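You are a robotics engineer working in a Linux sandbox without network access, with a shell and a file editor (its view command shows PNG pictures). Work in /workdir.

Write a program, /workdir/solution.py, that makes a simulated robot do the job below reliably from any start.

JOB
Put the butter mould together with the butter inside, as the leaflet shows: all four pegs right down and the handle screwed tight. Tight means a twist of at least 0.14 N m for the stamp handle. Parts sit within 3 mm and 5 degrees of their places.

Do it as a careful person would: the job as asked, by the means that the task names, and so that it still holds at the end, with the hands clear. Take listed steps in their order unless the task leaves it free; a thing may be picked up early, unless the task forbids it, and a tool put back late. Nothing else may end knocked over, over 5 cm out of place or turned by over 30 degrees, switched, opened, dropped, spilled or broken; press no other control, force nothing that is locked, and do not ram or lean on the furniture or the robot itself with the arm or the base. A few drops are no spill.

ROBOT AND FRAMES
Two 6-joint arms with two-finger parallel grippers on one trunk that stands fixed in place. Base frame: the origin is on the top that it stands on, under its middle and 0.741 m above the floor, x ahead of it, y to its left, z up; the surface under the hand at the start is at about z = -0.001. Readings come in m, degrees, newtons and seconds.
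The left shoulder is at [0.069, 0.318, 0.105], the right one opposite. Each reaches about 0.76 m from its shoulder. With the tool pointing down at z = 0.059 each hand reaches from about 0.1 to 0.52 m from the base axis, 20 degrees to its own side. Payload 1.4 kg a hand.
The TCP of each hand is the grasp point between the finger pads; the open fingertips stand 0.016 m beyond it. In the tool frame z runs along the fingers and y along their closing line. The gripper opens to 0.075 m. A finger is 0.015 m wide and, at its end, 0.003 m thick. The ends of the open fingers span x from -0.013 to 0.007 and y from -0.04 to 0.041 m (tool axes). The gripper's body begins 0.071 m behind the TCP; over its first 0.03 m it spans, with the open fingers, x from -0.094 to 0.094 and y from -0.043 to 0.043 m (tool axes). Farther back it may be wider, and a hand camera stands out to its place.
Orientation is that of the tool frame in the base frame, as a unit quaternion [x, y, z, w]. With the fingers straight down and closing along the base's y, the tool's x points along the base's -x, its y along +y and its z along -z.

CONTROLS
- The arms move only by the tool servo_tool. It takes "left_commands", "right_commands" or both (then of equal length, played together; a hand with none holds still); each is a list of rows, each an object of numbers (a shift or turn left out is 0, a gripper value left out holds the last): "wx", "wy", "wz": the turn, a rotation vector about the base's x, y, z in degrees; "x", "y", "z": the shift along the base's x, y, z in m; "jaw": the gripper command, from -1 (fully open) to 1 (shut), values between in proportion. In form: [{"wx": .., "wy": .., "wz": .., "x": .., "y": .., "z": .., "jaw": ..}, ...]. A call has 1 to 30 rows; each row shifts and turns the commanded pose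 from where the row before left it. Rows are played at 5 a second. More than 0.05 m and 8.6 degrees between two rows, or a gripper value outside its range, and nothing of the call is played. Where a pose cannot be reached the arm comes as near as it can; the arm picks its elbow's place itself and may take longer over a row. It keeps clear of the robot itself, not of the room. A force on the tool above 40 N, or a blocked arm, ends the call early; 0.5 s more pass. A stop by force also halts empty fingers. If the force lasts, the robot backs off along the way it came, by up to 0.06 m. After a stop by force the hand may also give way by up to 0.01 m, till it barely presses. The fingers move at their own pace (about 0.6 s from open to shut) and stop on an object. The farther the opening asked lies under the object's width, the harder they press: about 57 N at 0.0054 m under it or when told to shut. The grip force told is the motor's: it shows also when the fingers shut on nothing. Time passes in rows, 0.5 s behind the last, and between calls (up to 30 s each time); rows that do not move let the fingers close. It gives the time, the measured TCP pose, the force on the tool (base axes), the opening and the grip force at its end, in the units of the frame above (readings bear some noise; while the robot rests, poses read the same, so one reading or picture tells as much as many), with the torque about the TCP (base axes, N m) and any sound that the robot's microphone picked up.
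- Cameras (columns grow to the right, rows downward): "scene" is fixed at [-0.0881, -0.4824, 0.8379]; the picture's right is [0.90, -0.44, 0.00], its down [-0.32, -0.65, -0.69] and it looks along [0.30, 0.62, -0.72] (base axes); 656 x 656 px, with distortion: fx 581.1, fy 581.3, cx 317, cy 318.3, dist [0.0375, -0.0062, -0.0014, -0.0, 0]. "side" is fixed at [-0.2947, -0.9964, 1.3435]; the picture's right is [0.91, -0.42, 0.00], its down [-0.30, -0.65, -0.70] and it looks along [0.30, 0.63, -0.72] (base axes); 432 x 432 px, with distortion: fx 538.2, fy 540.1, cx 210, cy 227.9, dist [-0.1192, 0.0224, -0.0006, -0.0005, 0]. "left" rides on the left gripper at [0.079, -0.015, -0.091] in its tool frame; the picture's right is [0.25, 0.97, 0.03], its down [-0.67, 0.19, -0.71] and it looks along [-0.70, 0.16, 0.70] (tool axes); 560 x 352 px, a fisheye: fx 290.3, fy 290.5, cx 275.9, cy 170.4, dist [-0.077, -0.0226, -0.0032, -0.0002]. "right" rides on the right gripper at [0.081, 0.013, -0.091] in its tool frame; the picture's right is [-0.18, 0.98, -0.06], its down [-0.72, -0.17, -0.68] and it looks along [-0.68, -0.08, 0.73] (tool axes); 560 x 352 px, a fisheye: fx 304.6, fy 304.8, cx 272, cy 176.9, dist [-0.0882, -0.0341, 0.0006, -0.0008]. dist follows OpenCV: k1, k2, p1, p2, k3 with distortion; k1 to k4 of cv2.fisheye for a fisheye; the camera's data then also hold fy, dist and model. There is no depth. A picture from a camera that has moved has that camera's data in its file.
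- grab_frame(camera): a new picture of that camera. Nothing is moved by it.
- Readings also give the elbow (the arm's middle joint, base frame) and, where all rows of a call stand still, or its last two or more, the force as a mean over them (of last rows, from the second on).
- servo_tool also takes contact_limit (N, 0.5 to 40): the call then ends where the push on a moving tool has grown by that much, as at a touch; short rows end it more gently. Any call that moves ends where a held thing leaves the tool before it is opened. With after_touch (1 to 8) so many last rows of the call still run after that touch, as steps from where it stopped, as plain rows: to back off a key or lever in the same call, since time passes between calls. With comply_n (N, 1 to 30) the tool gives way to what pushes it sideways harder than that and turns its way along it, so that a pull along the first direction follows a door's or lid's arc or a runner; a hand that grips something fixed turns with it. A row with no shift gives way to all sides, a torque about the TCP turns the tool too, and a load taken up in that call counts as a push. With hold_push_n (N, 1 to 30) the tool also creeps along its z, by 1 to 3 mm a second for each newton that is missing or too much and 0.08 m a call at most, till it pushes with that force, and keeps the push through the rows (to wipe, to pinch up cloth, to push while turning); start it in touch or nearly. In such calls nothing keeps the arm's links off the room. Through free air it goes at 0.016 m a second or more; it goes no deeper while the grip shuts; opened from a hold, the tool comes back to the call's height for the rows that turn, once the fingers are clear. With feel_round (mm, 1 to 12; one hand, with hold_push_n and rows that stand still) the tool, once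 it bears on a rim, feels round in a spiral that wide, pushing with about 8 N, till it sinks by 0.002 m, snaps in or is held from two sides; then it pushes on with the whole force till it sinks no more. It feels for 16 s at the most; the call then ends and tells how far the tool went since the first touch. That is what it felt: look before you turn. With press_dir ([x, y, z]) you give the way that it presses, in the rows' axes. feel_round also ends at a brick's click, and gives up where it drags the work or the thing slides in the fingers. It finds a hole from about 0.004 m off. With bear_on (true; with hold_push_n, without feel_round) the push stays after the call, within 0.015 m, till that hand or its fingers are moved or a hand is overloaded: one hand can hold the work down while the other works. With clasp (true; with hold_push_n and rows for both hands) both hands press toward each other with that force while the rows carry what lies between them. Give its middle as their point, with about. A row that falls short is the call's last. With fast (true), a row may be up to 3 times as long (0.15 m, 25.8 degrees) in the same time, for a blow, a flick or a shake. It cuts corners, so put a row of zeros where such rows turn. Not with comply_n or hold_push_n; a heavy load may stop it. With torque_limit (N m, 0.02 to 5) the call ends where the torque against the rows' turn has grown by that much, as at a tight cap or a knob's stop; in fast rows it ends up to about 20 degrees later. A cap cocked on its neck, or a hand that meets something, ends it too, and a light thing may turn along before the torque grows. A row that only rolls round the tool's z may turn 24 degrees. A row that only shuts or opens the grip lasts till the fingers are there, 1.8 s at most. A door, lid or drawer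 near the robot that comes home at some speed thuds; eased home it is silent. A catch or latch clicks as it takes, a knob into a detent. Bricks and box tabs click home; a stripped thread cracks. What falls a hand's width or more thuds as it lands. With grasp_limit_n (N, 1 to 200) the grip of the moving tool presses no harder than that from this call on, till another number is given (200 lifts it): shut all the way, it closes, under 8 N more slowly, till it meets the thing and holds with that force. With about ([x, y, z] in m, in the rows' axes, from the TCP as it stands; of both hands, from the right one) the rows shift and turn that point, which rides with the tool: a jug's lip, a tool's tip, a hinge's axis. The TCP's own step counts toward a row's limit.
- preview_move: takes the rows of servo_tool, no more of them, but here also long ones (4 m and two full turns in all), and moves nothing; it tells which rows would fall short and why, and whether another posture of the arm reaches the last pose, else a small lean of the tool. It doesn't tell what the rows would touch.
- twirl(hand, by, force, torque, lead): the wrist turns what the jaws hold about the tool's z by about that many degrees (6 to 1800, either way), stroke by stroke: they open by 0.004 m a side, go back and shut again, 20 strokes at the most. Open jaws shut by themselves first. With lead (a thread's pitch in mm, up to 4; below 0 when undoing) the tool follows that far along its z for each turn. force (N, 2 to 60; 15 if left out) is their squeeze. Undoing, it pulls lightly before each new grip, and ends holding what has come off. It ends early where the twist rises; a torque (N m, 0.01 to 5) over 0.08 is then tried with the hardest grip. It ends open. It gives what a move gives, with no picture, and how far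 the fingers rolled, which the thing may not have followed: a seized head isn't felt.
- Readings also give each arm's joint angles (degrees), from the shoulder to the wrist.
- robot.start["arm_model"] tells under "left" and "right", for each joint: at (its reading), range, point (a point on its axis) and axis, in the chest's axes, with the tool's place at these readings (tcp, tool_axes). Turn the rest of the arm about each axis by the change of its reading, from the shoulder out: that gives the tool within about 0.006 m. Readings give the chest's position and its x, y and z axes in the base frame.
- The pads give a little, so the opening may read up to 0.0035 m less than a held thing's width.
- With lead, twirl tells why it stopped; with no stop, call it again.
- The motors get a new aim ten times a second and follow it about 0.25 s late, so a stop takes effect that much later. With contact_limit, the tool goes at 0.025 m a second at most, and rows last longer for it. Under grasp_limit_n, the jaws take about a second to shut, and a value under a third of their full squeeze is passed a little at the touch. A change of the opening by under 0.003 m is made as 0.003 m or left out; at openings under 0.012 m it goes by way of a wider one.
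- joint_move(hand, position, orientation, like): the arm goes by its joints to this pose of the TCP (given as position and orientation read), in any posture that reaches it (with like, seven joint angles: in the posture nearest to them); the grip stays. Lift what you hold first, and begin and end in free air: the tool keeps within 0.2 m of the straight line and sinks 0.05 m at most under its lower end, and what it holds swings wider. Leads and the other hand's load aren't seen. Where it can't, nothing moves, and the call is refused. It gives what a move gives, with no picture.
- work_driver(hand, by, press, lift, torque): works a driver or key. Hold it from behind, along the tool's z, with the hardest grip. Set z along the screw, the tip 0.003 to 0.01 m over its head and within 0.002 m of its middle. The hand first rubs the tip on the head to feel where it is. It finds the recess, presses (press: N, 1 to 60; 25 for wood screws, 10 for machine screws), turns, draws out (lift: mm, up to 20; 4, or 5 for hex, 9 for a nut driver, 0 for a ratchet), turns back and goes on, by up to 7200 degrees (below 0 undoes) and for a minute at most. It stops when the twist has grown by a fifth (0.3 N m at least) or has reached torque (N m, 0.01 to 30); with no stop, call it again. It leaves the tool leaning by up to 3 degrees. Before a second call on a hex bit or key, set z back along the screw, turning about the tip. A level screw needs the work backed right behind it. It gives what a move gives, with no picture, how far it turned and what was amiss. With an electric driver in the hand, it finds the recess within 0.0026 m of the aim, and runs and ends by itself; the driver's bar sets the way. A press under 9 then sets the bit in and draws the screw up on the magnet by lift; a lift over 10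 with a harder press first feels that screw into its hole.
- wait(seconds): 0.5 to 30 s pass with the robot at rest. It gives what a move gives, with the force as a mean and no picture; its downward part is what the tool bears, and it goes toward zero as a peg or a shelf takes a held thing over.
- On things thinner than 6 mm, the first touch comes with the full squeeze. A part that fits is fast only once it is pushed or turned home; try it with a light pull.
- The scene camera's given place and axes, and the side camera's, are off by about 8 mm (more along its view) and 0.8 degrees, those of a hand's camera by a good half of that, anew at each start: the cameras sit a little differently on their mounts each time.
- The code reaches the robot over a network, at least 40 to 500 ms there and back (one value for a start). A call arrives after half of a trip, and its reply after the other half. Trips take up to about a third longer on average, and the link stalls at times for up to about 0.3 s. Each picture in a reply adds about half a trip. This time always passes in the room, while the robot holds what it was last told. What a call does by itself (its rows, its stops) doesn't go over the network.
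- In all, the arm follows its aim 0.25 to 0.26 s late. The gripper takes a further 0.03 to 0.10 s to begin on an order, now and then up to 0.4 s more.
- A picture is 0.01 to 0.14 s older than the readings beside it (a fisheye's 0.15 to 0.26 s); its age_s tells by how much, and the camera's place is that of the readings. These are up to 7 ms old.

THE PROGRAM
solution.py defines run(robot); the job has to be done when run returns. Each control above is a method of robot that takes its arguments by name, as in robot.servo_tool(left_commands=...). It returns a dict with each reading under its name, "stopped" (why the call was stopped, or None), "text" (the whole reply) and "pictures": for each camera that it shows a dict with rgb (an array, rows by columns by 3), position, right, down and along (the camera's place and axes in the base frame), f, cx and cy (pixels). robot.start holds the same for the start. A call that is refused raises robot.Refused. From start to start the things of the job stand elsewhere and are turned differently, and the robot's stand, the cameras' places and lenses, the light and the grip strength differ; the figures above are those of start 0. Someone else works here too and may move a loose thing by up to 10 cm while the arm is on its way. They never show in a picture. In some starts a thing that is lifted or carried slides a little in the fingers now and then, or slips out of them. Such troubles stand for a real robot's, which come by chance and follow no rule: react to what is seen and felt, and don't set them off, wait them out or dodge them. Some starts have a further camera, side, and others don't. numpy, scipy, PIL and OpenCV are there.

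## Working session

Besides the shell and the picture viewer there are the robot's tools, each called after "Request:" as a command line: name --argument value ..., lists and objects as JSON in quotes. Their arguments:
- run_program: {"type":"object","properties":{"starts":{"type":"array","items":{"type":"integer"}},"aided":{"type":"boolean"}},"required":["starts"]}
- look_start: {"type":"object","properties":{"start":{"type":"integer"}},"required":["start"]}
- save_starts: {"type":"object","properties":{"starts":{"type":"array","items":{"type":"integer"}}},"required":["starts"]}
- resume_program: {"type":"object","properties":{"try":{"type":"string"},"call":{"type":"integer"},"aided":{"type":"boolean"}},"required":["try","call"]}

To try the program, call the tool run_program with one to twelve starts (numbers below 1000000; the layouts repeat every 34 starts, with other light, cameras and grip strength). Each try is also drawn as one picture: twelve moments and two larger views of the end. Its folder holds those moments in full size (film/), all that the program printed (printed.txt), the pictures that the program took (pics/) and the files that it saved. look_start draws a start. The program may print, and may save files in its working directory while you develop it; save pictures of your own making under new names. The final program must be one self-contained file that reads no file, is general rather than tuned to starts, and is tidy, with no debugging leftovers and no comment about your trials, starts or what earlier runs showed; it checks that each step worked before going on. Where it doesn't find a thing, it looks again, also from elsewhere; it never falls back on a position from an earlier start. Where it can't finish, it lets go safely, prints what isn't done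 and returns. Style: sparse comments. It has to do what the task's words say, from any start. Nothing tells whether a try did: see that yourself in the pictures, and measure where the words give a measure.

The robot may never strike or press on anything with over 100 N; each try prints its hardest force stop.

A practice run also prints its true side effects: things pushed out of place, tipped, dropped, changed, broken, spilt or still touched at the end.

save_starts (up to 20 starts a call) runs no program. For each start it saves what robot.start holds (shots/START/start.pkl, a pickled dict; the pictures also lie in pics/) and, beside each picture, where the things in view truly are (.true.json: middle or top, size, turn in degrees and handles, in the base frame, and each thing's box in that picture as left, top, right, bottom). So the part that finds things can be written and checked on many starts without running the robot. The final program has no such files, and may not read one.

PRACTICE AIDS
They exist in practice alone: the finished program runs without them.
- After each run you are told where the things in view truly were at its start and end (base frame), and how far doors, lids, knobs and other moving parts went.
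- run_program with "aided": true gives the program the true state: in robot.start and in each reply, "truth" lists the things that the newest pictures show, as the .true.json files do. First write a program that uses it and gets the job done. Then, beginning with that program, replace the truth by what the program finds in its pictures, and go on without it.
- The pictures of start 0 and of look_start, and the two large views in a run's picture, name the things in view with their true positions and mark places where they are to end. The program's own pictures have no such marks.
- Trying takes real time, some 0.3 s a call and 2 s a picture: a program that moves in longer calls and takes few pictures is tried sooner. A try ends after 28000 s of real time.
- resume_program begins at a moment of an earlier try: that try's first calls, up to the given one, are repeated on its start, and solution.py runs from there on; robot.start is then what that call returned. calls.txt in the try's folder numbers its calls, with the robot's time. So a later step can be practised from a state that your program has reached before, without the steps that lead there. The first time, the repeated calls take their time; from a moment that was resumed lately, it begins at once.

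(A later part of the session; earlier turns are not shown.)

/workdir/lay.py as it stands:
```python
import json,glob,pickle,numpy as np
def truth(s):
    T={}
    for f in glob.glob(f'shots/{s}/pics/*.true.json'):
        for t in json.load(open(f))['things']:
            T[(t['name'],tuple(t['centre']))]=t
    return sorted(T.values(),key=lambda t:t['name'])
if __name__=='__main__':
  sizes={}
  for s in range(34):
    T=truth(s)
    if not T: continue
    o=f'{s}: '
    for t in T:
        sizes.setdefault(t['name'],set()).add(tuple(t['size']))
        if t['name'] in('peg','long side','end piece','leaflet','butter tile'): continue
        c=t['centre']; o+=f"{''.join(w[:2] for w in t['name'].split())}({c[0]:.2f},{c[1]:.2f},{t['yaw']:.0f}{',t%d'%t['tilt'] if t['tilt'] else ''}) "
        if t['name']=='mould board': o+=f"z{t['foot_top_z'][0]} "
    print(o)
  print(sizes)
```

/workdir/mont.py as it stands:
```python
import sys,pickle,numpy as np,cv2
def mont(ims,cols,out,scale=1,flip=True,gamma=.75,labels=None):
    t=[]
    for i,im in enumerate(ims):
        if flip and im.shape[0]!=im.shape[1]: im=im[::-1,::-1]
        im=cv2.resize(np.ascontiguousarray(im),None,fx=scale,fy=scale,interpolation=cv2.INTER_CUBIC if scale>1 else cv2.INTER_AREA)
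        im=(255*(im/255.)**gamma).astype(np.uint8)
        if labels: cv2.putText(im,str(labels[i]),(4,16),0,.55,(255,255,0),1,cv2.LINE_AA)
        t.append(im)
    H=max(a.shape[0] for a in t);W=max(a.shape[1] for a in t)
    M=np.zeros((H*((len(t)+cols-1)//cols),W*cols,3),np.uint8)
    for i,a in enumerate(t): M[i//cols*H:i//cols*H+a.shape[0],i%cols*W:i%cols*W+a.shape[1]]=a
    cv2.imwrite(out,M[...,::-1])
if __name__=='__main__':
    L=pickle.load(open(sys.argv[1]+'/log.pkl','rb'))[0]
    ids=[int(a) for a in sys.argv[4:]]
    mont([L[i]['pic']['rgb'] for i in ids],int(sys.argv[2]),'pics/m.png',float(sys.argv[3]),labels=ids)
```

```bash
cd /workdir && cat src/i_survey.py src/k_plan.py
```

```text
# ---------------------------------------------------------------- looking round

TABLE = np.array([(x, y) for x in range(50, 810, 150) for y in range(-750, 760, 150)])
YAWS = {"leaflet": range(0, 360, 12), "board": range(0, 180, 10), "rack": range(0, 360, 10), "jar": [0],
        "peg holder": range(0, 180, 10), "handle": range(0, 360, 20), "peg": range(0, 360, 15)}
FIXED, RAW, TUNED = (5, 0.5), (8, 3), (1.5, 0.4)  # how far off a camera's pose may be


def assemblage(kind):
    """A thing as it rests on the table, with what it holds."""
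    root = Thing(kind, pose(Z * 14) @ turn(Y * 85) if kind == "handle" else pose())
    if kind == "rack":
        return [root] + [Thing(plate, pose((0, y, 10)), root) for plate, y, _ in SLOTS]
    if kind == "peg holder":
        return [root] + [Thing("peg", pose((x, 0, 6)), root) for x in (-69, -23, 23, 69)]
    return [root]


class Lookout(Scene):
    def __init__(self, robot):
        super().__init__(robot)
        self.tuned = []
        self.board = None

    def doubt(self, view):
        return FIXED if not view.arm else TUNED if view.arm in self.tuned else RAW

    def sweep(self):
        """Pictures of the whole table, from high above it and from the fixed cameras."""
        views = []
        for arm in self.arms:
            if arm.held:
                continue
            self.park(arm)
            for swing, width in ((-65, 75), (-25, 8), (15, 75), (55, 30)):
                arm.open(width)
                self.travel(arm, np.array([swing * arm.outward, -10, -15, -6, 30 * arm.outward, -90 * arm.outward]))
                views.append(self.view(arm.hand))
            arm.open()
            self.park(arm)
        return views + [self.view(camera) for camera in self.robot.start["pictures"] if camera not in HANDS]

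    def fit_mount(self, arm, views):
        """Corrects the hand camera's place by where it sees the fingers."""
        def tools(mount, reaches):
            for view in views:
                nodes = gripper(Node(None, inv(mount), spread=(4, 0.2)), view.width, traced=True)
                fit(view.picture, nodes, reaches)
                yield nodes[2].support + nodes[3].support, nodes[0]

        best = max(tools(arm.mount, (30, 20, 10, 5, 3)), key=lambda item: item[0])[1].T
        shifts = [offset(best, tool.T) for _, tool in tools(inv(best), (5, 3, 3))]
        arm.mount = inv(best @ twist(np.median(shifts, 0)))

    def find(self, views, family, spots=TABLE, tile=150, yaws=None, least=1.15):
        """Moves the family to where the views show it. Tells whether they do."""
        root, others = family[0], [t for t in self.things if t not in family]
        yaws = yaws or YAWS.get(root.kind, range(0, 180, 12))
        leads = []
        for view in views:
            leads += [(score, move, view) for score, move in proposals(view, family, others, spots, yaws, tile)[:3]]
        spreads = {**dict.fromkeys(family), root: level(15, 8)}
        best = None
        for score, move, view in sorted(leads, key=lambda lead: -lead[0])[:12]:
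            match = Match(view, others + family, spreads, self.doubt(view), (14, 8, 5, 3), {root: move @ root.T})
            if score + match.support(*family) > least:
                least, best = score + match.support(*family), match
        if best:
            best.accept()
        log("find", root.kind, "%.2f" % least, root.centre(), best and best.view.arm and best.view.arm.hand)  #DEV
        return best

    def discover(self, views, kinds):
        for kind in kinds:
            family = assemblage(kind)
            if not any(t.kind == kind for t in self.things) and self.find(views, family):
                self.things += family

    def tune(self, arm):
        """Learns the arm's errors from views of the board."""
        board, family = self.board, self.family(self.board)
        self.make_way(arm)
        arm.open()
        postures = self.viewpoints(arm, board.centre(), 260, 420, 70)
        if len(postures) < 30:
            postures = self.viewpoints(arm, board.centre(), 300, 650, 60)
        sightings, used = [], []
        for _ in range(min(20, len(postures))):
            apart = norm((postures[:, None] - (used or [np.median(postures, 0)])) / (1, 1, 1, 1, 1, 2.5)).min(1)
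            used.append(postures[apart.argmax() if used else apart.argmin()])
            path = self.route(arm, used[-1], 60)
            if path is None or not arm.follow(path):
                continue
            view = self.view(arm.hand)
            reaches = (40, 25, 12, 6, 3, 3)[min(len(sightings), 2):]
            match = Match(view, self.things, dict.fromkeys(family), (12, 4), reaches)
            if match.support(*family) < 0.65:
                before = board.centre()
                if not self.find([view], family, self.around(board), yaws=range(-20, 21, 5)):
                    continue
                if sightings and norm(board.centre() - before) > 15:
                    sightings = []
                match = Match(view, self.things, dict.fromkeys(family), (12, 4), (6, 3))
            scatter = match.slack.scatter + np.diag([0.4] * 3 + [0.15] * 3) ** 2
            sightings.append((view.read, view.way, inv(board.T) @ match.tool(), np.linalg.inv(np.linalg.cholesky(scatter))))
            placed, misfit = arm.calibrate(sightings, board.T, 25)
            log("tune", arm.hand, len(sightings), "sup %.2f misfit %.1f" % (match.support(*family), misfit), placed[:3, 3], arm.errors[0])  #DEV
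            if misfit > 6:
                sightings = sightings[-1:]
                placed, _ = arm.calibrate(sightings, board.T, 25)
            board.T = placed
            if len(sightings) == 8:
                self.tuned.append(arm)
                return
        raise Trouble(f"the {arm.hand} hand does not see the board well enough")

    def make_way(self, arm):
        self.park(self.arms[arm is self.arms[0]])

    @staticmethod
    def around(thing):
        return thing.centre()[:2] + np.array(list(itertools.product((-65, 65), repeat=2)))

    def survey(self):
        for arm in self.arms:
            arm.follow([[arm.q[0], -25, 0, -6, 0, arm.q[5]]])
        views = self.sweep()
        for arm in self.arms:
            self.fit_mount(arm, [view for view in views if view.arm is arm])
        self.discover(views, ("board", "leaflet"))
        self.board = next((t for t in self.things if t.kind == "board"), None)
        if not self.board:
            raise Trouble("the board is not to be seen")
        for arm in sorted(self.arms, key=lambda a: -norm(FOOT[a.hand] - self.board.centre())):
            if norm(FOOT[arm.hand] - self.board.centre()) < 800:
                self.tune(arm)
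        self.things = [self.board]
        self.discover(views, ("leaflet", "rack", "peg holder", "butter", "stamp", "jar", "tile", "handle"))
        self.views = views


# ---------------------------------------------------------------- choosing a hand and a grasp

class Handling:
    """How a kind of part is taken: grasps are tool poses in the part's frame."""

    def __init__(self, width, points, tilts, round_, weight, draw, best_tilt=0, force=200):
        self.width, self.weight, self.draw, self.force, self.round = width, weight, draw, force, round_
        self.turns = np.array([turn(Z * a) for a in range(0, 360, 30 if round_ else 180)])
        options = list(itertools.product(self.turns, enumerate(points), tilts))
        self.grasps = np.array([T @ pose(point, rot(Y * tilt) @ DOWN) @ pose(-PAD) for T, (_, point), tilt in options])
        self.costs = np.array([0.5 * rank + ((tilt - best_tilt) / 20) ** 2 for _, (rank, _), tilt in options])


HANDLING = {
    "long side": Handling(14, [(-18, 0, 44), (5, 0, 44), (30, 0, 44)], range(-60, 41, 10), False, 0.8, 16),
    "end piece": Handling(12, [(-8, 0, 47), (-16, 0, 50), (4, 0, 48)], range(-60, 31, 10), False, 0.55, 16),
    "peg": Handling(14, [(0, 0, 60)], range(-60, 41, 10), True, 0.05, 34, -8),
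    "butter": Handling(52, [(0, 0, 34)], range(-50, 31, 10), False, 2.2, 10, force=5),
    "stamp": Handling(12, [(0, 0, 26.5)], range(-50, 31, 10), True, 0.6, 10),
    "handle": Handling(34, [(0, 0, 36)], range(-70, 71, 5), True, 0.2, 10),
}
HANDLING["stamp"].turns = HANDLING["butter"].turns


class Planner(Lookout):
    def strains(self, arm, part, tools, shifts, opening):
        """The cost of each tool pose, moved through these shifts; infinite where it cannot be done."""
        cost = np.zeros(len(tools))
        postures = [arm.solve(pose(shift) @ tools) for shift in shifts]
        for q in postures:
            spare = np.minimum(q - LOW, HIGH - q) / (6, 6, 6, 3, 10, 6)
            cost += np.where(spare.min(1) > 0.15, ((2 - spare).clip(0) ** 2).sum(1) / 2 + (q[:, 4] / 45) ** 2, np.inf)
        for q in postures:
            able = np.isfinite(cost)
            if able.any():
                room = self.clearance(arm, q[able], opening, [part])
                cost[able] += np.where(room > 0, (1 - room / 6).clip(0) ** 2 * 4, np.inf)
        return cost / len(shifts)

    def pick_costs(self, arm, part, at):
        how = HANDLING[part.kind]
        tools = at @ how.grasps
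        usable = (abs(tools[:, 2, 1]) < 0.26) & (tools[:, 2, 2] < -0.3)
        cost = np.full(len(tools), np.inf)
        if usable.any():
            cost[usable] = self.strains(arm, part, tools[usable], [0 * Z, how.draw * Z], how.width + 8)
        return cost + how.costs

    def carry(self, arm, part, pick_costs, goals, shifts):
        """The cheapest way for one arm to take a part and bring it to one of the goals: cost, grasp, goal's number."""
        how = HANDLING[part.kind]
        order = np.argsort(pick_costs)
        order = order[np.isfinite(pick_costs[order])]
        if len(how.turns) > 2:
            order = order[np.unique(order % (len(how.grasps) // len(how.turns)), return_index=True)[1]]
        if not len(order):
            return np.inf, None, None
        tools = goals[:, None] @ how.grasps[order]
        cost = self.strains(arm, part, tools.reshape(-1, 4, 4), shifts, how.width + 6).reshape(len(goals), -1)
        cost += pick_costs[order]
        goal, grasp = np.unravel_index(cost.argmin(), cost.shape)
        return cost.min(), how.grasps[order[grasp]], goal
```

```bash
cd /workdir && cat src/m_job.py src/z_dev.py; cat build.py ed.py show.py
```

```text
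# ---------------------------------------------------------------- the job

class Step:
    """A part's seat on the board. It enters from seat + entry, meets the rim at seat + rim, and is let go at seat + stop."""

    def __init__(self, kind, seat, way, rim, tolerance, stop=0.0):
        self.kind, self.seat, self.way, self.rim, self.tolerance, self.stop = kind, seat, way, rim, tolerance, stop


STEPS = ([Step("long side", pose((0, s * 36.7, 17.6)), Z, 11.5, (0.9, 0.4, 1.2, 2, 1, 0.35)) for s in SIGNS]
         + [Step("end piece", flat(s * 61, 0, 17.6, 90), s * X, 34, (1.5, 0.7, 0.8, 0.8, 2, 0.8)) for s in SIGNS]
         + [Step("peg", pose((a * 75.6, b * 36.7, 31.5)), Z, 30, (0.4, 0.4, 1.2, 1.5, 1.5, 10)) for a in SIGNS for b in SIGNS]
         + [Step("butter", pose(Z * 27.5), Z, 54, (1, 1, 1.5, 2, 2, 0.8), 32),
            Step("stamp", pose(Z * 71.5), Z, 10, (0.5, 0.6, 1.2, 1.5, 1.5, 0.5))])
IN_HAND = (3, 0.4, 3, 1, 4, 1)
SEATED = (1, 1, 0.3, 0.5, 0.5, 0.7)


class Job(Planner):
    def look(self, arm, root, wide=False, loose=()):
        """Updates a thing, what stands on it and what the hand holds from a new picture. Gives the match, or None."""
        view, family = self.view(arm.hand), self.family(root)
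        spreads = {t: np.multiply(SEATED, 1 if wide else 0.3) for t in family}
        spreads[root] = level(6, 3) if wide else level(1.5, 0.6)
        spreads.update(loose)
        if arm.held:
            spreads[arm.held] = np.multiply(IN_HAND, 1 if wide else 0.2)
        match = Match(view, self.things, spreads, TUNED, (18, 10, 5, 3) if wide else (8, 4, 3))
        if match.support(*family) < 0.55:
            log("lost", root.kind, "%.2f" % match.support(*family))  #DEV
            if not self.find([view], family, self.around(root)):
                return None
            match = Match(view, self.things, spreads, TUNED, (12, 6, 3))
        before = {t: t.T for t in spreads}  #DEV
        match.accept()
        arm.slack = view.slack
        log("look", "slack", offset(pose(), match.slack.T), *["| %s %.2f/%d c%.2f %s" % (t.kind, match.support(t), match.nodes[t].count, match.colour(t), offset(before[t], t.T)) for t in spreads if t is root or t is arm.held or t in loose])  #DEV
        return match

    def plan(self, step):
        goals = step.seat @ HANDLING[step.kind].turns
        way = self.board.T[:3, :3] @ step.way
        options = []
        for part in [t for t in self.things if t.kind == step.kind and t.parent is not self.board]:
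            for arm in self.tuned:
                cost, grasp, goal = self.carry(arm, part, self.pick_costs(arm, part, part.world()), self.board.T @ goals,
                                               [way * step.stop, way * (step.rim + 4)])
                if np.isfinite(cost):
                    options.append((cost + norm(FOOT[arm.hand] - self.board.centre()) / 300, arm, part, grasp, goals[goal]))
        if not options:
            raise Trouble(f"no hand can bring the {step.kind} to its place")
        return min(options, key=lambda option: option[0])[1:]

    def pick(self, arm, part, grasp):
        how = HANDLING[part.kind]
        self.make_way(arm)
        arm.open()
        self.travel(arm, arm.reach(pose(Z * 85) @ part.world() @ grasp))
        before = part.centre()
        if not self.look(arm, part.root(), True, {part: (4, 4, 2, 3, 3, 4)}) or norm(part.centre() - before) > 15:
            return False
        q = arm.solve(part.world() @ grasp)[None]
        opening = max([min(how.width + extra, 75) for extra in (26, 18, 12, 8)],
                      key=lambda w: min(self.clearance(arm, q, w, [part])[0], (w - how.width) / 2))
        above = apply(part.world(), part.shape.points)[:, 2].max() + 24 - (part.world() @ grasp)[2, 3]
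        arm.line(pose(Z * above) @ part.world() @ grasp, 10)
        before = part.centre()
        if not self.look(arm, part.root(), False, {part: (2, 2, 1, 2, 2, 2)}) or norm(part.centre() - before) > 8:
            return False
        arm.open(opening)
        arm.settle(pose(Z * above) @ part.world() @ grasp, (2, 2, 4, 3, 3, 3))
        goal = part.world() @ grasp
        arm.line(goal)
        arm.settle(goal, (1.2, 0.7, 1.2, 1, 1.5, 1), PAD, goal[:3, :3])
        log("grasp miss", offset(arm.world(), goal))  #DEV
        arm.grip(how.force)
        log("gripped %.1f" % arm.width, arm.reply[arm.hand + "_grasp_force"], offset(arm.world(), goal))  #DEV
        if abs(arm.width - how.width + 1) > 5:
            arm.open(opening)
            arm.line(pose(Z * 50) @ arm.world())
            return False
        slip = offset(arm.world(), goal) * (1, 0, 1, 0, 1, 0)
        part.T, part.parent, arm.held, arm.load = twist(slip) @ inv(grasp), arm, part, how.weight
        arm.line(pose(Z * (how.draw + 15)) @ arm.world(), 4, False)
        log("lifted %.1f" % arm.width, offset(arm.world(), goal), arm.reply[arm.hand + "_force"])  #DEV
        return True

    def put(self, arm, step, goal):
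        part, board = arm.held, self.board
        how = HANDLING[part.kind]

        def tool(out, up=0.0):
            return board.T @ pose(step.way * out + Z * up) @ goal @ inv(part.T)

        def off():
            T = inv(board.T) @ part.world()
            return np.r_[T[:3, 3] - goal[:3, 3], rotvec(T[:3, :3] @ goal[:3, :3].T)]

        entry = step.rim + 3
        top = max(apply(t.world(), t.shape.points)[:, 2].max() for t in self.family(board))
        self.travel(arm, arm.reach(tool(entry, max(top + 20 - goal[2, 3] - entry * step.way[2], 25))))
        self.look(arm, board, True)
        if part.kind == "peg":
            side = min((t for t in self.family(board) if t.kind == "long side"), key=lambda t: norm(t.T[:3, 3] - goal[:3, 3]))
            hole = min(apply(side.T, [(s * 75.6, 0, 44) for s in SIGNS]), key=lambda p: norm(p - goal[:3, 3]))
            goal = pose((*hole[:2], goal[2, 3]), goal[:3, :3])
        hover = 0 if step.way[2] else 1.5
        arm.line(tool(entry + 4, hover))
        self.look(arm, board)
        for attempt in range(5):
            tip = part.T[:3, 3]
            arm.settle(tool(entry, hover), step.tolerance, tip, board.T[:3, :3])
            log("settled", off())  #DEV
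            self.look(arm, board)
            log("seen", off())  #DEV
            arm.settle(tool(entry, hover), step.tolerance, tip, board.T[:3, :3])
            log("settled", off())  #DEV
            arm.line(tool(step.rim - 8, hover / 2), 2, False)
            log("pecked", off(), arm.reply[arm.hand + "_force"])  #DEV
            self.look(arm, board)
            log("seen", off())  #DEV
            if off()[:3] @ step.way < step.rim - 3:
                break
            arm.line(tool(entry + 1, hover), 3, False)
        for extra in (0, 3, 8, 16, 30):
            arm.line(tool(step.stop - extra), 4, False)
            log("pushed", extra, off(), arm.reply[arm.hand + "_force"])  #DEV
            if off()[:3] @ step.way < step.stop + 0.5 + (step.stop > 0) * 2:
                break
        arm.step(np.zeros(6))
        self.look(arm, board)
        log("seen", off())  #DEV
        arm.open(how.width + 9)
        part.pass_to(board)
        arm.held, arm.load = None, 0
        part.T = pose(-step.way * step.stop) @ part.T
        arm.line(pose(Z * 40) @ arm.world(), 5)
        arm.open()
        self.look(arm, board, False, {part: (2, 2, 2, 2, 2, 2)})
        log("RESULT", part.kind, off())  #DEV

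    def work(self):
        self.survey()
        for step in STEPS[len(self.family(self.board)) - 1:]:
            checkpoint(self, step.kind)  #DEV
            for _ in range(4):
                arm, part, grasp, goal = self.plan(step)
                log("PLAN", part.kind, arm.hand, "tilt %.0f" % (np.arcsin(grasp[2, 0]) / RAD))  #DEV
                if self.pick(arm, part, grasp):
                    break
            checkpoint(self, "held")  #DEV
            self.put(arm, step, goal)
        checkpoint(self, "handle")  #DEV


def run(robot):
    Job(robot).work()


# ================================================================ development only
import pickle, time, traceback
np.set_printoptions(precision=1, suppress=True, linewidth=200)
D = type("D", (), dict(pics=[], matches=[], calls=0, clock=0, truth=None, moves=[], out=None, states={}, scene=None))


def log(*a):
    D.out = D.out or open("dev.txt", "w")
    print(f"[{D.calls} {D.clock:.0f}s p{len(D.pics) - 1} m{len(D.matches) - 1}]", *a, file=D.out, flush=True)


class Spy:
    def __init__(s, robot):
        s.r, s.start, s.Refused = robot, robot.start, robot.Refused

    def __getattr__(s, name):
        def f(**k):
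            r = getattr(s.r, name)(**k)
            D.calls += 1
            D.clock = r.get("clock", D.clock)
            if name == "grab_frame":
                D.truth = r.get("truth")
                d = dict(r["pictures"][k["camera"]], truth=D.truth, camera=k["camera"])
                r["pictures"][k["camera"]]["index"] = len(D.pics)
                D.pics.append(dict(d, rgb=cv2.imencode(".jpg", np.asarray(d["rgb"]), [1, 97, cv2.IMWRITE_JPEG_SAMPLING_FACTOR, cv2.IMWRITE_JPEG_SAMPLING_FACTOR_444])[1]))
            else:
                odd = [l for l in r["text"].splitlines() if not l.startswith(("clock", "left_", "right_", "chest", "left joints", "right joints"))]
                if odd or r.get("stopped"):
                    log("SAYS", name, odd, r.get("stopped"))
            return r
        return f


_view, _match, _follow, _step = View.__init__, Match.__init__, Arm.follow, Arm.step


def view_init(s, data, arms, arm=None):
    _view(s, data, arms, arm)
    s.index = data.get("index")
    if s.index is not None:
        D.pics[s.index]["arms"] = [(a.read, a.way, a.width, a.q) for a in arms]


def match_init(s, view, things, spreads, doubt, reaches, guesses=None):
    things = list(things)
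    _match(s, view, things, spreads, doubt, reaches, guesses)
    D.matches.append(dict(pic=view.index, mount=view.mount(), tool=view.slack @ view.unslacked(), width=getattr(view, "width", None), doubt=doubt, reaches=reaches, slack=s.slack.T,
                          things=[(t.kind, things.index(t.parent) if t.parent in things else -1 if t.parent is None else -2, s.nodes[t].parent.prior @ s.nodes[t].T, s.pose(t), t in spreads, spreads.get(t), s.nodes[t].support, s.nodes[t].count) for t in things]))


def follow(s, path, *a, **k):
    q = s.q
    ok = _follow(s, path, *a, **k)
    D.moves.append(("follow", s.hand, D.calls, q, np.array(path), s.q, s.angles(s.command), s.reply[s.hand + "_force"], a, k))
    return ok


def step(s, change, *a, **k):
    q = s.q
    ok = _step(s, change, *a, **k)
    D.moves.append(("step", s.hand, D.calls, q, change, s.q, s.angles(s.command), s.reply[s.hand + "_force"], a, k))
    return ok


View.__init__, Match.__init__, Arm.follow, Arm.step = view_init, match_init, follow, step


def checkpoint(job, tag):
    idx = lambda p: -1 if p is None else job.things.index(p) if isinstance(p, Thing) else p.hand
    D.states[D.calls] = dict(arms=[{k: getattr(a, k) for k in ("errors", "slack", "way", "doubt", "load", "mount", "command")} for a in job.arms],
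                             tuned=[a.hand for a in job.tuned], things=[(t.kind, t.T, idx(t.parent), {k: v for k, v in vars(t).items() if k not in ("kind", "T", "parent", "shape")}) for t in job.things])
    log("CHECKPOINT", tag)


def restore(job, S):
    for a, d in zip(job.arms, S["arms"]):
        vars(a).update(d)
        a.note(a.reply)
    job.tuned = [a for a in job.arms if a.hand in S["tuned"]]
    job.things = [Thing(k, T) for k, T, *_ in S["things"]]
    for t, (_, _, p, more) in zip(job.things, S["things"]):
        vars(t).update(more)
        t.parent = None if p == -1 else job.arms[HANDS.index(p)] if p in HANDS else job.things[p]
        if p in HANDS:
            t.parent.held = t
    job.board = next(t for t in job.things if t.kind == "board")


_run = run


def run(robot):
    t0 = time.process_time()
    try:
        robot = Spy(robot)
        if RESUME:
            D.calls, S = pickle.loads(RESUME)
            Job.survey = lambda job: restore(job, S)
        (experiment or _run)(robot)
    except Exception:
        log(traceback.format_exc())
        print("CRASH", traceback.format_exc()[-300:])
    finally:
        log("END cpu %.0f" % (time.process_time() - t0))
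        pickle.dump(dict(pics=D.pics, matches=D.matches, moves=D.moves, states=D.states), open("log.pkl", "wb"))


RESUME = experiment = None
"""build.py [final] | [resume RUN CALL] [exp FILE]"""
import sys,glob,pickle
a=sys.argv[1:]
parts=sorted(f for f in glob.glob('/workdir/src/?_*.py'))
if 'final' in a:
    s=''.join(open(f).read() for f in parts if 'z_dev' not in f)
    s=''.join(l for l in s.splitlines(True) if '#DEV' not in l)
else:
    s=''.join(open(f).read() for f in parts)
    if 'resume' in a:
        run,call=a[a.index('resume')+1],int(a[a.index('resume')+2])
        s+=f"RESUME = {pickle.dumps((call,pickle.load(open(f'/workdir/runs/{run}/log.pkl','rb'))['states'][call]))!r}\n"
    if 'exp' in a: s+=open(a[a.index('exp')+1]).read()
compile(s,'solution.py','exec')
open('/workdir/solution.py','w').write(s);print(len(s.splitlines()),'lines')
import glob
def sub(f,a,b):
    f=glob.glob(f'/workdir/src/{f}_*.py')[0];s=open(f).read();assert s.count(a)==1,(f,a,s.count(a));open(f,'w').write(s.replace(a,b))
def between(f,a,b,new):
    f=glob.glob(f'/workdir/src/{f}_*.py')[0];s=open(f).read();assert s.count(a)==1,(f,a,s.count(a));i=s.index(a);j=s.index(b,i) if b else len(s);open(f,'w').write(s[:i]+new+s[j:])
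"""show.py RUN cols scale [crop=x,y,w,h] ids: mN match after, bN match before, pN plain picture"""
from dev import *
r=Run(sys.argv[1]);k=float(sys.argv[3]);ims=[];crop=None;ids=[]
for a in sys.argv[4:]:
    if a.startswith('crop'): crop=[int(float(v)*k) for v in a[5:].split(',')];continue
    p,ns=(r.pic(int(a[1:])),[]) if a[0]=='p' else r.nodes(int(a[1:]),a[0]=='m')
    im=draw(p,ns,k,4)
    if p.fisheye: im=im[::-1,::-1]
    if crop: im=im[crop[1]:crop[1]+crop[3],crop[0]:crop[0]+crop[2]]
    ims.append(im);ids.append(a)
mont(ims,int(sys.argv[2]),'/workdir/pics/m.png',flip=False,labels=ids)
```

```bash
cd /workdir && cat dev.py; cat runs/011_start0/dev.txt | cut -c1-220; ls runs/011_start23
```

```text
import pickle,sys,os,glob,json
exec(open('/workdir/src/a_geom.py').read())
from mont import mont
np.set_printoptions(precision=2,suppress=True,linewidth=170)
def rays(pic,uv):
    K=np.array([[pic.scale[0],0,pic.middle[0]],[0,pic.scale[1],pic.middle[1]],[0,0,1]])
    uv=np.asarray(uv,float).reshape(-1,1,2)
    p=(cv2.fisheye.undistortPoints(uv,K,pic.dist) if pic.fisheye else cv2.undistortPoints(uv,K,pic.dist))[:,0]
    return unit(np.c_[p,np.ones(len(p))])
def rectify(pic,T,xr,yr,res):
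    "T: plane pose in camera"
    xs=np.arange(xr[0],xr[1],res);ys=np.arange(yr[1],yr[0],-res)
    G=np.stack([*np.meshgrid(xs,ys),np.zeros((len(ys),len(xs)))],-1)
    uv,ok=pic.project(apply(T,G))
    return cv2.remap(pic.rgb,uv.astype(np.float32),None,cv2.INTER_CUBIC)
def ticks(im,xr,yr,res,step=5):
    im=im.copy()
    for x in range(int(np.ceil(xr[0]/step))*step,int(xr[1]),step):
        for y in range(int(np.ceil(yr[0]/step))*step,int(yr[1]),step):
            u,v=int(round((x-xr[0])/res)),int(round((yr[1]-y)/res))
            cv2.circle(im,(u,v),1,(0,255,255) if x%(2*step)==0 and y%(2*step)==0 else (0,90,255),-1)
            if x%(2*step)==0: cv2.putText(im,str(x),(u-8,10),0,.35,(255,255,255))
            if y%(2*step)==0: cv2.putText(im,str(y),(0,v+4),0,.35,(255,255,255))
    return im
def readT(r,h): return pose(np.array(r[h+'_position'])*1000,Rotation.from_quat(r[h+'_orientation']).as_matrix())
exec(open('/workdir/src/c_fit.py').read())
def draw(pic,nodes,scale=2,step=3):
    im=cv2.resize(pic.rgb,None,fx=scale,fy=scale,interpolation=cv2.INTER_CUBIC)
    for n in nodes:
        if n.shape:
            P,_,o,_=trace(pic,n,nodes,step)
            for (u,v),k in zip(pic.project(P)[0],o):
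                cv2.circle(im,(int(((u+.5)*scale-.5)*16),int(((v+.5)*scale-.5)*16)),10,(0,0,255) if not n.traced else (255,0,255) if k else (0,255,255),-1,cv2.LINE_AA,4)
    return im
def load(run): return pickle.load(open(f'runs/{run}/log.pkl','rb'))[0]
def tpose(e,name,i=0):
    t=[t for t in e['truth'] if t['name']==name][i]
    return flat(t['centre'][0]*1000,t['centre'][1]*1000,t['foot_top_z'][0]*1000,t['yaw'])
import scipy.sparse as sp, scipy.sparse.linalg as spl
_S=Shape.__init__
def _init(self,solids,marks=()):
    _S(self,solids,marks);self.allp=np.vstack([self.points,*marks])
Shape.__init__=_init
def pfit(scenes,build,par,sig,reaches=(5,3,3,3),verbose=True):
    """scenes: (picture,nodes); node.name selects the shape from build(par). Shared Node objects share poses. 'bias' px: shift of edges toward the dark side"""
    par0=dict(par);keys=[k for k in par if sig.get(k,3)>0]
    free=[]
    for _,ns in scenes:
        free+=[n for n in ns if n.spread is not None and not any(n is m for m in free)]
    col={id(n):len(keys)+1+6*i for i,n in enumerate(free)};N=len(keys)+1+6*len(free)
    for reach in reaches:
        S=build(par);dS={}
        for k in keys:
            S2=build({**par,k:par[k]+.01})
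            for nm in S: dS.setdefault(nm,[]).append((S2[nm].allp-S[nm].allp)/.01)
        dS={k:np.array(v) for k,v in dS.items()}
        idx={nm:norm(S[nm].ends[:,:,None]-S[nm].allp).argmin(-1) for nm in S}
        Js=[];PL=[];W=[]
        for pic,ns in scenes:
            for n in ns:
                if getattr(n,'name',None) in S: n.shape=S[n.name]
            for n in ns:
                if not(n.shape and n.traced): continue
                P,Nn,o,e=trace(pic,n,ns)
                if len(P)<2: continue
                pl,w=find_edges(pic,P,Nn,reach);pull=Nn*(pic.f/norm(P))[:,None]
                J=np.zeros((len(P),N),np.float32)
                v=pic.sample(pic.smooth,unit(P)[:,None]+np.array([-2,2.])[:,None]*Nn[:,None]/pic.f)[0].mean(-1)
                J[:,len(keys)]=(v[:,0]-v[:,1])/(v[:,0]+v[:,1]+10)
                for a in n.chain():
                    if a.spread is not None:
                        T=a.seen();c=col[id(a)];J[:,c:c+3]=pull@T[:3,:3];J[:,c+3:c+6]=np.cross(P-T[:3,3],pull)@T[:3,:3]*RAD
                if getattr(n,'name',None) in S and keys:
                    T=n.seen();Pl=apply(inv(T),P);a,b=n.shape.ends[e,0],n.shape.ends[e,1];t=(norm(Pl-a)/norm(b-a))[:,None]
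                    ii=idx[n.name][e];D=dS[n.name][:,ii[:,0]]*(1-t)+dS[n.name][:,ii[:,1]]*t
                    J[:,:len(keys)]=np.einsum('kni,ni->nk',D,pull@T[:3,:3])
                Js.append(sp.csr_matrix(J));PL.append(pl);W.append(w*np.where(o,1,.6)[:,None])
        J=sp.vstack(Js).astype(float);PL=np.vstack(PL);W=np.vstack(W)
        st=np.r_[[sig.get(k,3) for k in keys],sig.get('bias',1),np.concatenate([n.spread for n in free])]**-2.
        home=np.r_[[par0[k]-par[k] for k in keys],0,np.concatenate([offset(n.T,n.prior) for n in free])]
        d=np.zeros(N)
        for width in np.geomspace(reach/2,max(reach/6,.6),6):
            miss=PL-(J@d)[:,None];sh=W*np.exp(-.5*(miss/width)**2);sh/=sh.sum(1,keepdims=True)+.15
            tr=sh.sum(1)/(1+width**2);aim=(sh*PL).sum(1)/(sh.sum(1)+1e-9)
            H=(J.T@J.multiply(tr[:,None])).toarray()+np.diag(st);d=np.linalg.solve(H,J.T@(tr*aim)+st*home)
        for i,k in enumerate(keys): par[k]+=d[i]
        for n in free: n.T=n.T@twist(d[col[id(n)]:col[id(n)]+6])
        if verbose: print('reach',reach,'n',len(aim),'share %.2f rms %.2f bias %.2f'%(sh.sum(1).mean(),np.sqrt((tr*(aim-J@d)**2).sum()/tr.sum()),d[len(keys)]))
    err=np.sqrt(np.diag(np.linalg.inv(H)))
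    if verbose: print(', '.join(f'{k}={par[k]:.2f}({err[i]:.2f})' for i,k in enumerate(keys)))
    return par
def named(name,*a,**k):
    n=Node(*a,**k);n.name=name;return n
exec(open('/workdir/src/b_shapes.py').read())
BOARD=SHAPES["board"]
def gripper0(tool,w,traced=False):
    return [Node(tool,pose(),PALM,traced=False)]+[Node(tool,pose(Y*s*w/2),FINGERS[s],traced=traced,margin=0 if traced else 1.5) for s in(-1,1)]
def mount(L,h):
    E=[e for e in L if e['tag']=='jaw' and e['cam']==h]
    A=[inv(Picture(e['pic']).pose)@readT(e['r'],h) for e in L if e['cam']==h]
    T=A[0]@twist(np.median([offset(A[0],a) for a in A],0))
    t=Node(None,T,spread=(4,.25));sc=[(Picture(e['pic']),[t]+gripper0(t,e['r'][h+'_width']*1000,True)) for e in E]
    fit(*sc[-1],reaches=(30,20,10,5));pfit(sc,lambda p:{},{},{'bias':.01},verbose=False)
    return T,t.T
exec(open('/workdir/src/d_kin.py').read())
def canon(j,h):
    m=1 if h=='left' else -1
    return np.array([-m*j[0],j[1],j[3]-90,j[4]-90,m*(j[5]-90),m*j[6]])
NAMES={'mould board':'board','slotted holder':'rack','butter block':'butter','butter stamp':'stamp','stamp handle':'handle','butter tile':'tile','stoneware jar':'jar'}
def shot(s): return pickle.load(open(f'/workdir/shots/{s}/start.pkl','rb'))
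from lay import truth
def true_things(tr):
    out=[]
    for t in tr:
        n=NAMES.get(t['name'],t['name'])
        if n not in SHAPES: continue
        T=flat(t['centre'][0]*1000,t['centre'][1]*1000,t['foot_top_z'][0]*1000,t['yaw'])
        if n=='handle' and t['tilt']>45: T=flat(*np.array(t['centre'])*1000,t['yaw'])@turn(X*85)@pose(-Z*25.5)
        out.append((n,T,t['tilt']))
    return out
for f in ('e_arm','g_scene','h_search'): exec(open(f'/workdir/src/{f}.py').read())
class Fake:
    def __init__(s,start): s.start=start
class Run:
    def __init__(s,name):
        s.dir=glob.glob(f'/workdir/runs/{name}')[0];s.__dict__.update(pickle.load(open(s.dir+'/log.pkl','rb')))
    def pic(s,i):
        d=s.pics[i];return Picture(dict(d,rgb=cv2.imdecode(d['rgb'],1)))
    def nodes(s,k,after=True):
        m=s.matches[k];tool=Node(None,inv(m['mount']));w=Node(Node(tool,m['slack'] if after else pose()),inv(m['tool']));ns=[]
        for kind,p,T0,T1,tr,sp,su,ct in m['things']: ns.append(named(kind,None,T1 if after else T0,SHAPES[kind],traced=tr))
        for n,t in zip(ns,m['things']): n.parent=w if t[1]==-1 else tool if t[1]==-2 else ns[t[1]]
        return s.pic(m['pic']),ns+(gripper(tool,m['width']) if m['width'] is not None else [])
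def log(*a): pass
for f in sorted(glob.glob('/workdir/src/[i-y]_*.py')): exec(open(f).read())
def replay_views(r,s,n=10):
    sc=Lookout(Fake(shot(s)));views=[]
    for i in range(n):
        d=dict(r.pics[i],rgb=cv2.imdecode(r.pics[i]['rgb'],1))
        for a,(read,way,w,q) in zip(sc.arms,d['arms']): a.read,a.way,a.width=read,way,w;a.motors=a.angles(read)
        views.append(View(d,sc.arms,next((a for a in sc.arms if a.hand==d['camera']),None)))
    return sc,views
def sub(f,a,b):
    f=glob.glob(f'/workdir/src/{f}_*.py')[0];s=open(f).read();assert s.count(a)==1,(f,a,s.count(a));open(f,'w').write(s.replace(a,b))
[36 73s p9 m11] find board 1.97 [263.4 206.8  15.1] left
[36 73s p9 m23] find leaflet 1.86 [633.7  83.3 136.9] None
[39 96s p10 m24] tune right 1 sup 0.85 misfit 0.2 [278.8 196.2  -0. ] [ 0.2  0.1  0.2  1.3 -1.9  2.2]
[41 101s p11 m25] tune right 2 sup 0.84 misfit 0.2 [275.2 195.   -0. ] [-0.2  0.3 -0.2  2.5 -1.   4.9]
[44 109s p12 m26] tune right 3 sup 0.91 misfit 0.4 [271.5 194.7  -0. ] [-0.1  0.1  0.1  2.3 -0.4  5.4]
[46 116s p13 m27] tune right 4 sup 0.87 misfit 1.0 [271.9 194.4  -0. ] [-0.   0.2  0.1  2.1 -0.3  5.3]
[48 119s p14 m28] tune right 5 sup 0.93 misfit 2.5 [269.8 194.7  -0. ] [-0.1  0.2 -0.   1.9 -0.2  5.6]
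[51 128s p15 m29] tune right 6 sup 0.91 misfit 2.5 [266.5 195.2  -0. ] [-0.1  0.1  0.1  1.9 -0.1  5.7]
[53 131s p16 m30] tune right 7 sup 0.91 misfit 2.8 [266.9 195.3  -0. ] [-0.1  0.3 -0.1  2.1 -0.1  5.6]
[55 134s p17 m31] tune right 8 sup 0.90 misfit 2.7 [267.9 195.8  -0. ] [-0.1  0.5 -0.4  2.  -0.   5.3]
[57 142s p17 m31] Traceback (most recent call last):
  File "solution.py", line 1424, in run
    (experiment or _run)(robot)
    ~~~~~~~~~~~~~~~~~~~~^^^^^^^
  File "solution.py", line 1323, in run
    Job(robot).work()
    ~~~~~~~~~~~~~~~^^
  File "solution.py", line 1309, in work
    self.survey()
    ~~~~~~~~~~~^^
  File "solution.py", line 1097, in survey
    self.tune(arm)
    ~~~~~~~~~^^^^^
  File "solution.py", line 1076, in tune
    raise Trouble(f"the {arm.hand} hand does not see the board well enough")
<run_path>.Trouble: the left hand does not see the board well enough

[57 142s p17 m31] END cpu 20
calls.txt
dev.txt
film
film.png
log.pkl
pics
printed.txt
solution.py
```

```bash
cd /workdir && grep -v "\] look" runs/011_start23/dev.txt | cut -c1-150 | head -150
```

```text
[36 73s p9 m11] find board 1.80 [297.2 177.   15.1] left
[36 73s p9 m23] find leaflet 1.83 [686.6 172.3 136.9] None
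[39 97s p10 m24] tune right 1 sup 0.85 misfit 0.1 [302.2 187.6  -0. ] [ 0.2  0.4  0.5  3.6 -2.8  3.2]
[41 102s p11 m25] tune right 2 sup 0.88 misfit 0.4 [301.7 187.2  -0. ] [-0.1  0.2  0.4  4.2 -2.2  4.5]
[44 110s p12 m26] tune right 3 sup 0.88 misfit 0.6 [301.5 186.8  -0. ] [-0.1 -0.3  0.7  4.  -2.1  4.9]
[46 114s p13 m27] tune right 4 sup 0.92 misfit 0.9 [299.2 187.2  -0. ] [-0.2 -0.3  0.8  4.1 -2.   4.9]
[49 122s p14 m28] tune right 5 sup 0.90 misfit 1.5 [299.1 186.7  -0. ] [-0.1 -0.4 -0.1  4.9 -2.1  4.7]
[51 126s p15 m29] tune right 6 sup 0.87 misfit 1.7 [300.1 186.5  -0. ] [-0.1 -0.2  0.   4.7 -2.   4.8]
[54 140s p16 m30] tune right 7 sup 0.82 misfit 1.6 [300.2 186.3  -0. ] [-0.1 -0.2  0.1  4.6 -2.   4.7]
[56 143s p17 m31] tune right 8 sup 0.91 misfit 1.7 [299.9 186.5  -0. ] [-0.1 -0.2  0.   4.7 -2.   4.7]
[60 157s p18 m32] tune left 1 sup 0.93 misfit 0.0 [299.2 182.   -0. ] [-0.   0.3  0.1  0.8 -0.1 -0.4]
[63 170s p19 m33] tune left 2 sup 0.92 misfit 0.2 [299.4 181.5  -0. ] [ 0.  -0.1 -0.4  1.3  0.  -0.9]
[65 174s p20 m34] tune left 3 sup 0.74 misfit 0.8 [299.3 181.8  -0. ] [-0.  -0.1 -0.3  1.3  0.  -1.2]
[68 185s p21 m35] tune left 4 sup 0.88 misfit 0.7 [299.3 182.2  -0. ] [-0.  -0.1 -0.5  1.5  0.1 -1.2]
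[71 194s p22 m36] tune left 5 sup 0.92 misfit 1.2 [299.4 181.7  -0. ] [ 0.  -0.1 -0.4  1.2  0.  -1.5]
[73 198s p23 m37] tune left 6 sup 0.90 misfit 1.3 [299.2 181.7  -0. ] [-0.  -0.1 -0.2  1.1  0.  -1.3]
[75 201s p24 m38] tune left 7 sup 0.92 misfit 1.4 [298.9 181.6  -0. ] [-0.  -0.1 -0.3  1.2  0.  -1.3]
[78 211s p25 m39] tune left 8 sup 0.88 misfit 1.5 [298.7 181.7  -0. ] [ 0.  -0.1 -0.4  1.4  0.  -1.2]
[78 211s p25 m51] find leaflet 1.83 [692.2 170.3 136.9] None
[78 211s p25 m63] find rack 1.48 [240.1 477.9  11.3] None
[78 211s p25 m75] find peg holder 1.60 [237.1 -62.8  18.3] None
[78 211s p25 m87] find butter 1.84 [133.9  71.7  22. ] None
[78 211s p25 m99] find stamp 1.72 [455.1  25.7  16.1] right
[78 211s p25 m111] find jar 1.50 [770.6 578.2  68.5] None
[78 211s p25 m123] find tile 2.02 [ 392.8 -104.8    4.5] None
[78 211s p25 m135] find handle 1.79 [532.4 216.5  16.2] left
[78 211s p25 m135] CHECKPOINT long side
[78 211s p25 m135] PLAN long side left tilt 0
[90 263s p27 m137] grasp miss [-1.2 -0.4  0.9  0.6 -0.3 -0.1]
[91 265s p27 m137] gripped 13.4 50.8 [-0.9  0.1  0.9  0.5 -0.2 -0.2]
[92 267s p27 m137] lifted 13.4 [-2.5 -1.6 31.4  1.1 -0.8 -0.1] [-0.5, -0.5, -3.2]
[92 267s p27 m137] CHECKPOINT held
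[100 283s p29 m139] settled [ 0.   0.3 13.6  1.1 -0.5  0.2]
[101 283s p30 m140] seen [ 0.  -0.1 13.7  1.3 -0.6  0.2]
[101 283s p30 m140] settled [ 0.  -0.1 13.7  1.3 -0.6  0.2]
[102 286s p30 m140] pecked [ 1.   0.2  3.   0.1 -0.1  0.1] [4.3, -1.0, 0.7]
[103 286s p31 m141] seen [ 1.1 -0.2  3.2 -0.2  0.   0.1]
[104 287s p31 m141] pushed 0 [-1.   0.2  0.5 -0.1 -0.1 -0.3] [-0.7, 0.3, 1.6]
[106 288s p32 m142] seen [-1.1  0.3  0.9 -0.6  0.2 -0.3]
[110 294s p33 m143] RESULT long side [-0.9  0.3  0.5 -0.2  0.2 -0. ]
[110 294s p33 m143] CHECKPOINT long side
[110 294s p33 m143] PLAN long side left tilt 0
[118 310s p35 m145] grasp miss [ 1.   0.7 -0.3 -0.1 -0.   0.1]
[119 311s p35 m145] gripped 13.4 50.8 [ 1.3  0.4 -0.4  0.1  0.1  0.3]
[120 314s p35 m145] lifted 13.4 [-0.5 -0.9 30.5  0.2 -0.2  0.4] [0.2, -0.3, -3.1]
[120 314s p35 m145] CHECKPOINT held
[129 333s p37 m147] settled [ 0.2  0.1 14.7  0.8 -0.2 -0. ]
[130 333s p38 m148] seen [-0.3 -0.1 15.6  1.2 -0.2 -0.1]
[130 333s p38 m148] settled [-0.3 -0.1 15.6  1.2 -0.2 -0.1]
[131 336s p38 m148] pecked [ 0.  -0.6  4.6 -0.3  0.   0. ] [3.7, -0.8, 0.9]
[132 336s p39 m149] seen [ 0.9 -0.1  4.7 -0.2  0.   0. ]
[133 337s p39 m149] pushed 0 [ 0.6 -0.2  1.   0.1 -0.1  0.1] [0.0, 0.3, 2.1]
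[134 339s p39 m149] pushed 3 [ 0.5 -0.1  0.5  0.1 -0.1  0. ] [0.6, 0.2, 3.5]
[135 340s p39 m149] pushed 8 [ 0.4 -0.1  0.2  0.1 -0.1  0.1] [1.0, -0.2, 10.1]
[137 342s p40 m150] seen [ 1.  -0.6  1.1  0.  -0.   0.2]
[141 347s p41 m151] RESULT long side [ 0.9 -0.9  1.   0.5 -0.   0.3]
[141 347s p41 m151] CHECKPOINT end piece
[141 347s p41 m151] PLAN end piece left tilt 0
[151 366s p43 m153] grasp miss [ 0.1 -0.1  0.3  0.2 -0.2  0.1]
[152 367s p43 m153] gripped 11.5 51.0 [ 0.   0.2  0.5 -0.  -0.2  0.1]
[153 370s p43 m153] lifted 11.5 [-1.1 -0.5 31.1  0.1 -0.4  0.2] [0.3, -0.1, -2.8]
[153 370s p43 m153] CHECKPOINT held
[165 391s p45 m155] settled [-38.3   1.9   1.3   0.2  -0.3   0.1]
[166 391s p46 m156] seen [-39.    2.1   1.5   0.2   0.    0.2]
[174 403s p46 m156] settled [-38.5   2.    1.8   0.2  -0.1   0.2]
[175 406s p46 m156] pecked [-29.5   0.2   1.1   0.4   0.5   0.6] [3.4, -4.7, 1.4]
[176 406s p47 m157] seen [-30.2   0.3   1.4   0.4   0.7   0.6]
[177 409s p47 m157] pushed 0 [-8.  -1.6  2.4 -0.3  1.5  1. ] [2.9, -5.3, 2.6]
[178 410s p47 m157] pushed 3 [-3.2 -0.1  2.2 -0.1  1.3  0.9] [3.9, -3.8, 1.4]
[179 412s p47 m157] pushed 8 [0.5 0.1 1.9 0.2 1.3 0.9] [3.6, -5.0, 1.3]
[181 413s p48 m158] seen [-0.8 -0.5  1.8 -0.   1.5  0.8]
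[185 419s p49 m159] RESULT end piece [-0.9 -0.8  0.7  0.8  0.4  0.7]
[185 419s p49 m159] CHECKPOINT end piece
[185 419s p49 m159] PLAN end piece left tilt 0
[193 432s p51 m161] grasp miss [ 0.1  0.3 -0.   0.   0.  -0.2]
[194 434s p51 m161] gripped 11.5 51.4 [ 0.1  0.1  0.1  0.1  0.1 -0.2]
[195 436s p51 m161] lifted 11.5 [-1.6 -0.6 31.1  0.2 -0.3 -0.1] [0.1, -1.0, -3.7]
[195 436s p51 m161] CHECKPOINT held
[207 457s p53 m163] settled [38.3 -0.9  1.9 -0.2 -0.2  0. ]
[208 457s p54 m164] seen [38.9 -1.2  2.1 -0.1 -0.1 -0.1]
[210 460s p54 m164] settled [38.3 -0.4  2.1  0.2 -0.6 -0.5]
[211 463s p54 m164] pecked [32.2 -0.9  2.2 -0.1 -0.9 -0.9] [3.0, 3.4, 6.0]
[212 463s p55 m165] seen [32.9 -0.7  2.  -0.  -0.9 -0.9]
[213 465s p55 m165] settled [38.1 -0.4  2.  -0.1 -0.   0.3]
[214 465s p56 m166] seen [36.6 -0.1  1.9  0.   0.3  0.4]
[214 465s p56 m166] settled [36.6 -0.1  1.9  0.   0.3  0.4]
[215 467s p56 m166] pecked [34.5  0.1  1.6 -0.1 -1.5 -0.3] [-2.6, 3.0, 4.2]
[216 467s p57 m167] seen [35.6 -0.1  2.  -0.2 -1.6 -0.6]
[217 469s p57 m167] settled [37.9 -0.   2.1 -0.   0.1  0.4]
[218 469s p58 m168] seen [36.7  0.   1.8 -0.   0.3  0.6]
[218 469s p58 m168] settled [36.7  0.   1.8 -0.   0.3  0.6]
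[219 472s p58 m168] pecked [34.2 -0.   1.6 -0.  -1.6 -0.4] [-2.7, 2.0, 2.2]
[220 472s p59 m169] seen [35.4  0.1  1.7  0.1 -1.6 -0.5]
[221 474s p59 m169] settled [38.2  0.   2.1 -0.1  0.2  0.4]
[222 474s p60 m170] seen [37.3 -0.1  1.9 -0.2  0.3  0.5]
[222 474s p60 m170] settled [37.3 -0.1  1.9 -0.2  0.3  0.5]
[223 476s p60 m170] pecked [35.3 -0.2  1.5  0.1 -1.7 -0.4] [-4.2, 2.1, 1.3]
[224 476s p61 m171] seen [36.1 -0.   1.7  0.1 -1.7 -0.5]
[225 478s p61 m171] settled [37.9  0.1  2.  -0.1  0.2  0.3]
[226 478s p62 m172] seen [37.   0.   1.8 -0.1  0.3  0.5]
[226 478s p62 m172] settled [37.   0.   1.8 -0.1  0.3  0.5]
[227 481s p62 m172] pecked [34.6  0.3  1.6 -0.1 -1.6 -0.4] [-3.3, 2.8, 1.9]
[228 481s p63 m173] seen [35.8  0.1  1.7  0.1 -1.7 -0.6]
[230 486s p63 m173] pushed 0 [15.6  0.2  1.7 -0.2 -3.3 -1.3] [-3.5, 5.6, 2.9]
[231 488s p63 m173] pushed 3 [14.9  0.4  1.5 -0.2 -3.5 -1.5] [-1.8, 5.1, 5.3]
[232 490s p63 m173] pushed 8 [10.1  0.1  1.  -0.1 -3.8 -0.9] [-3.0, 5.5, 1.6]
[233 492s p63 m173] pushed 16 [ 3.5  0.1  1.1  0.  -3.9 -0.9] [-2.3, 6.3, 2.8]
[234 495s p63 m173] pushed 30 [-1.3  0.   1.2 -0.1 -5.6 -0.2] [-1.9, 9.4, 2.3]
[236 497s p64 m174] seen [ 3.8  0.1 -0.6  0.7 -4.8 -0.3]
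[240 502s p65 m175] RESULT end piece [ 6.6  0.6 -1.9  1.1 -4.4  2.3]
[240 502s p65 m175] CHECKPOINT peg
[240 502s p65 m175] PLAN peg left tilt -10
[243 508s p66 m176] lost peg holder 0.38
[243 508s p66 m179] find peg holder 1.15 [237.1 -62.8  18.3] None
[243 508s p66 m179] PLAN peg left tilt -10
[246 512s p67 m180] lost peg holder 0.25
[246 512s p67 m183] find peg holder 1.23 [226.4 -70.   18.3] left
[252 521s p68 m185] grasp miss [ 0.2 -0.5  0.6 -0.3 -0.3  0.1]
[253 523s p68 m185] gripped 12.6 51.2 [-0.2 -0.7  0.7 -0.2 -0.4  0.1]
[254 527s p68 m185] lifted 12.6 [ 9.1 -0.2 48.2 -0.2 -0.3  0.1] [-2.7, 7.9, -3.8]
[254 527s p68 m185] CHECKPOINT held
[267 550s p70 m187] settled [ 0.6  0.2 30.2  1.  -0.4  0.3]
[268 550s p71 m188] seen [-0.1 -0.3 29.7  1.1 -0.   0.4]
[276 561s p71 m188] settled [-0.2  0.5 31.   1.1  0.2 -0.5]
[277 563s p71 m188] pecked [-1.7 -1.1 28.  -0.3  0.4  0.1] [3.3, -1.7, 5.8]
[278 563s p72 m189] seen [-0.5 -0.7 29.1 -0.2  0.6  0. ]
[281 568s p72 m189] settled [-0.3 -0.2 32.   0.3 -0.2  0.8]
[282 568s p73 m190] seen [-0.8 -0.5 31.5  0.3 -0.5  1. ]
[285 572s p73 m190] settled [-0.   0.4 32.   0.4 -0.6  0.1]
[286 574s p73 m190] pecked [-1.6 -0.6 28.6 -0.5  0.7  0. ] [1.9, -4.8, 6.2]
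[287 574s p74 m191] seen [-1.3 -0.4 29.2 -0.3  0.9 -0.1]
[288 576s p74 m191] settled [ 0.2 -0.3 31.9  0.4 -0.1  0. ]
[289 576s p75 m192] seen [-0.4 -0.4 31.2  0.4  0.2  0.2]
[297 588s p75 m192] settled [ 0.   0.1 31.5  0.5  0.1 -0.4]
[298 590s p75 m192] pecked [-1.5 -0.7 29.9 -0.5  0.8 -0.2] [3.9, -2.3, 6.6]
[299 590s p76 m193] seen [-1.8 -0.2 30.  -0.3  1.2 -0.2]
[301 594s p76 m193] settled [-0.2 -0.2 31.9  0.  -0.   1.3]
[302 594s p77 m194] seen [-0.5 -0.1 30.5  0.  -0.5  1.2]
[310 605s p77 m194] settled [ 0.2  0.1 31.3 -0.  -0.6  0.4]
[311 607s p77 m194] pecked [-1.2 -1.2 28.9 -0.3  0.7  0.1] [2.5, -3.3, 5.0]
[312 607s p78 m195] seen [-0.8 -1.3 29.8 -0.4  0.8  0.1]
[315 612s p78 m195] settled [-0.2  0.2 31.9  0.6 -0.   0.2]
[316 612s p79 m196] seen [-0.7  0.2 31.4  0.7 -0.1  0.2]
[317 614s p79 m196] settled [-0.   0.4 32.1  0.7 -0.2 -0.3]
[318 616s p79 m196] pecked [-1.2 -1.5 29.4 -0.5  0.6 -0.1] [2.8, -2.0, 5.5]
[319 616s p80 m197] seen [-1.1 -1.1 29.8 -0.6  0.6 -0.2]
[321 620s p80 m197] pushed 0 [-9.8 -1.8 23.2 -1.6  3.4 -0. ] [-0.5, -0.8, 11.5]
[322 623s p80 m197] pushed 3 [-10.8  -2.2  22.6  -1.7   3.6   0. ] [-1.0, -1.1, 18.3]
[323 626s p80 m197] pushed 8 [-14.2  -2.7  20.9  -2.    4.5   0. ] [-2.8, -1.6, 17.8]
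[324 629s p80 m197] pushed 16 [-37.5  -9.8  -3.3  -2.    7.4  -0.8] [-1.6, -3.7, 6.3]
```

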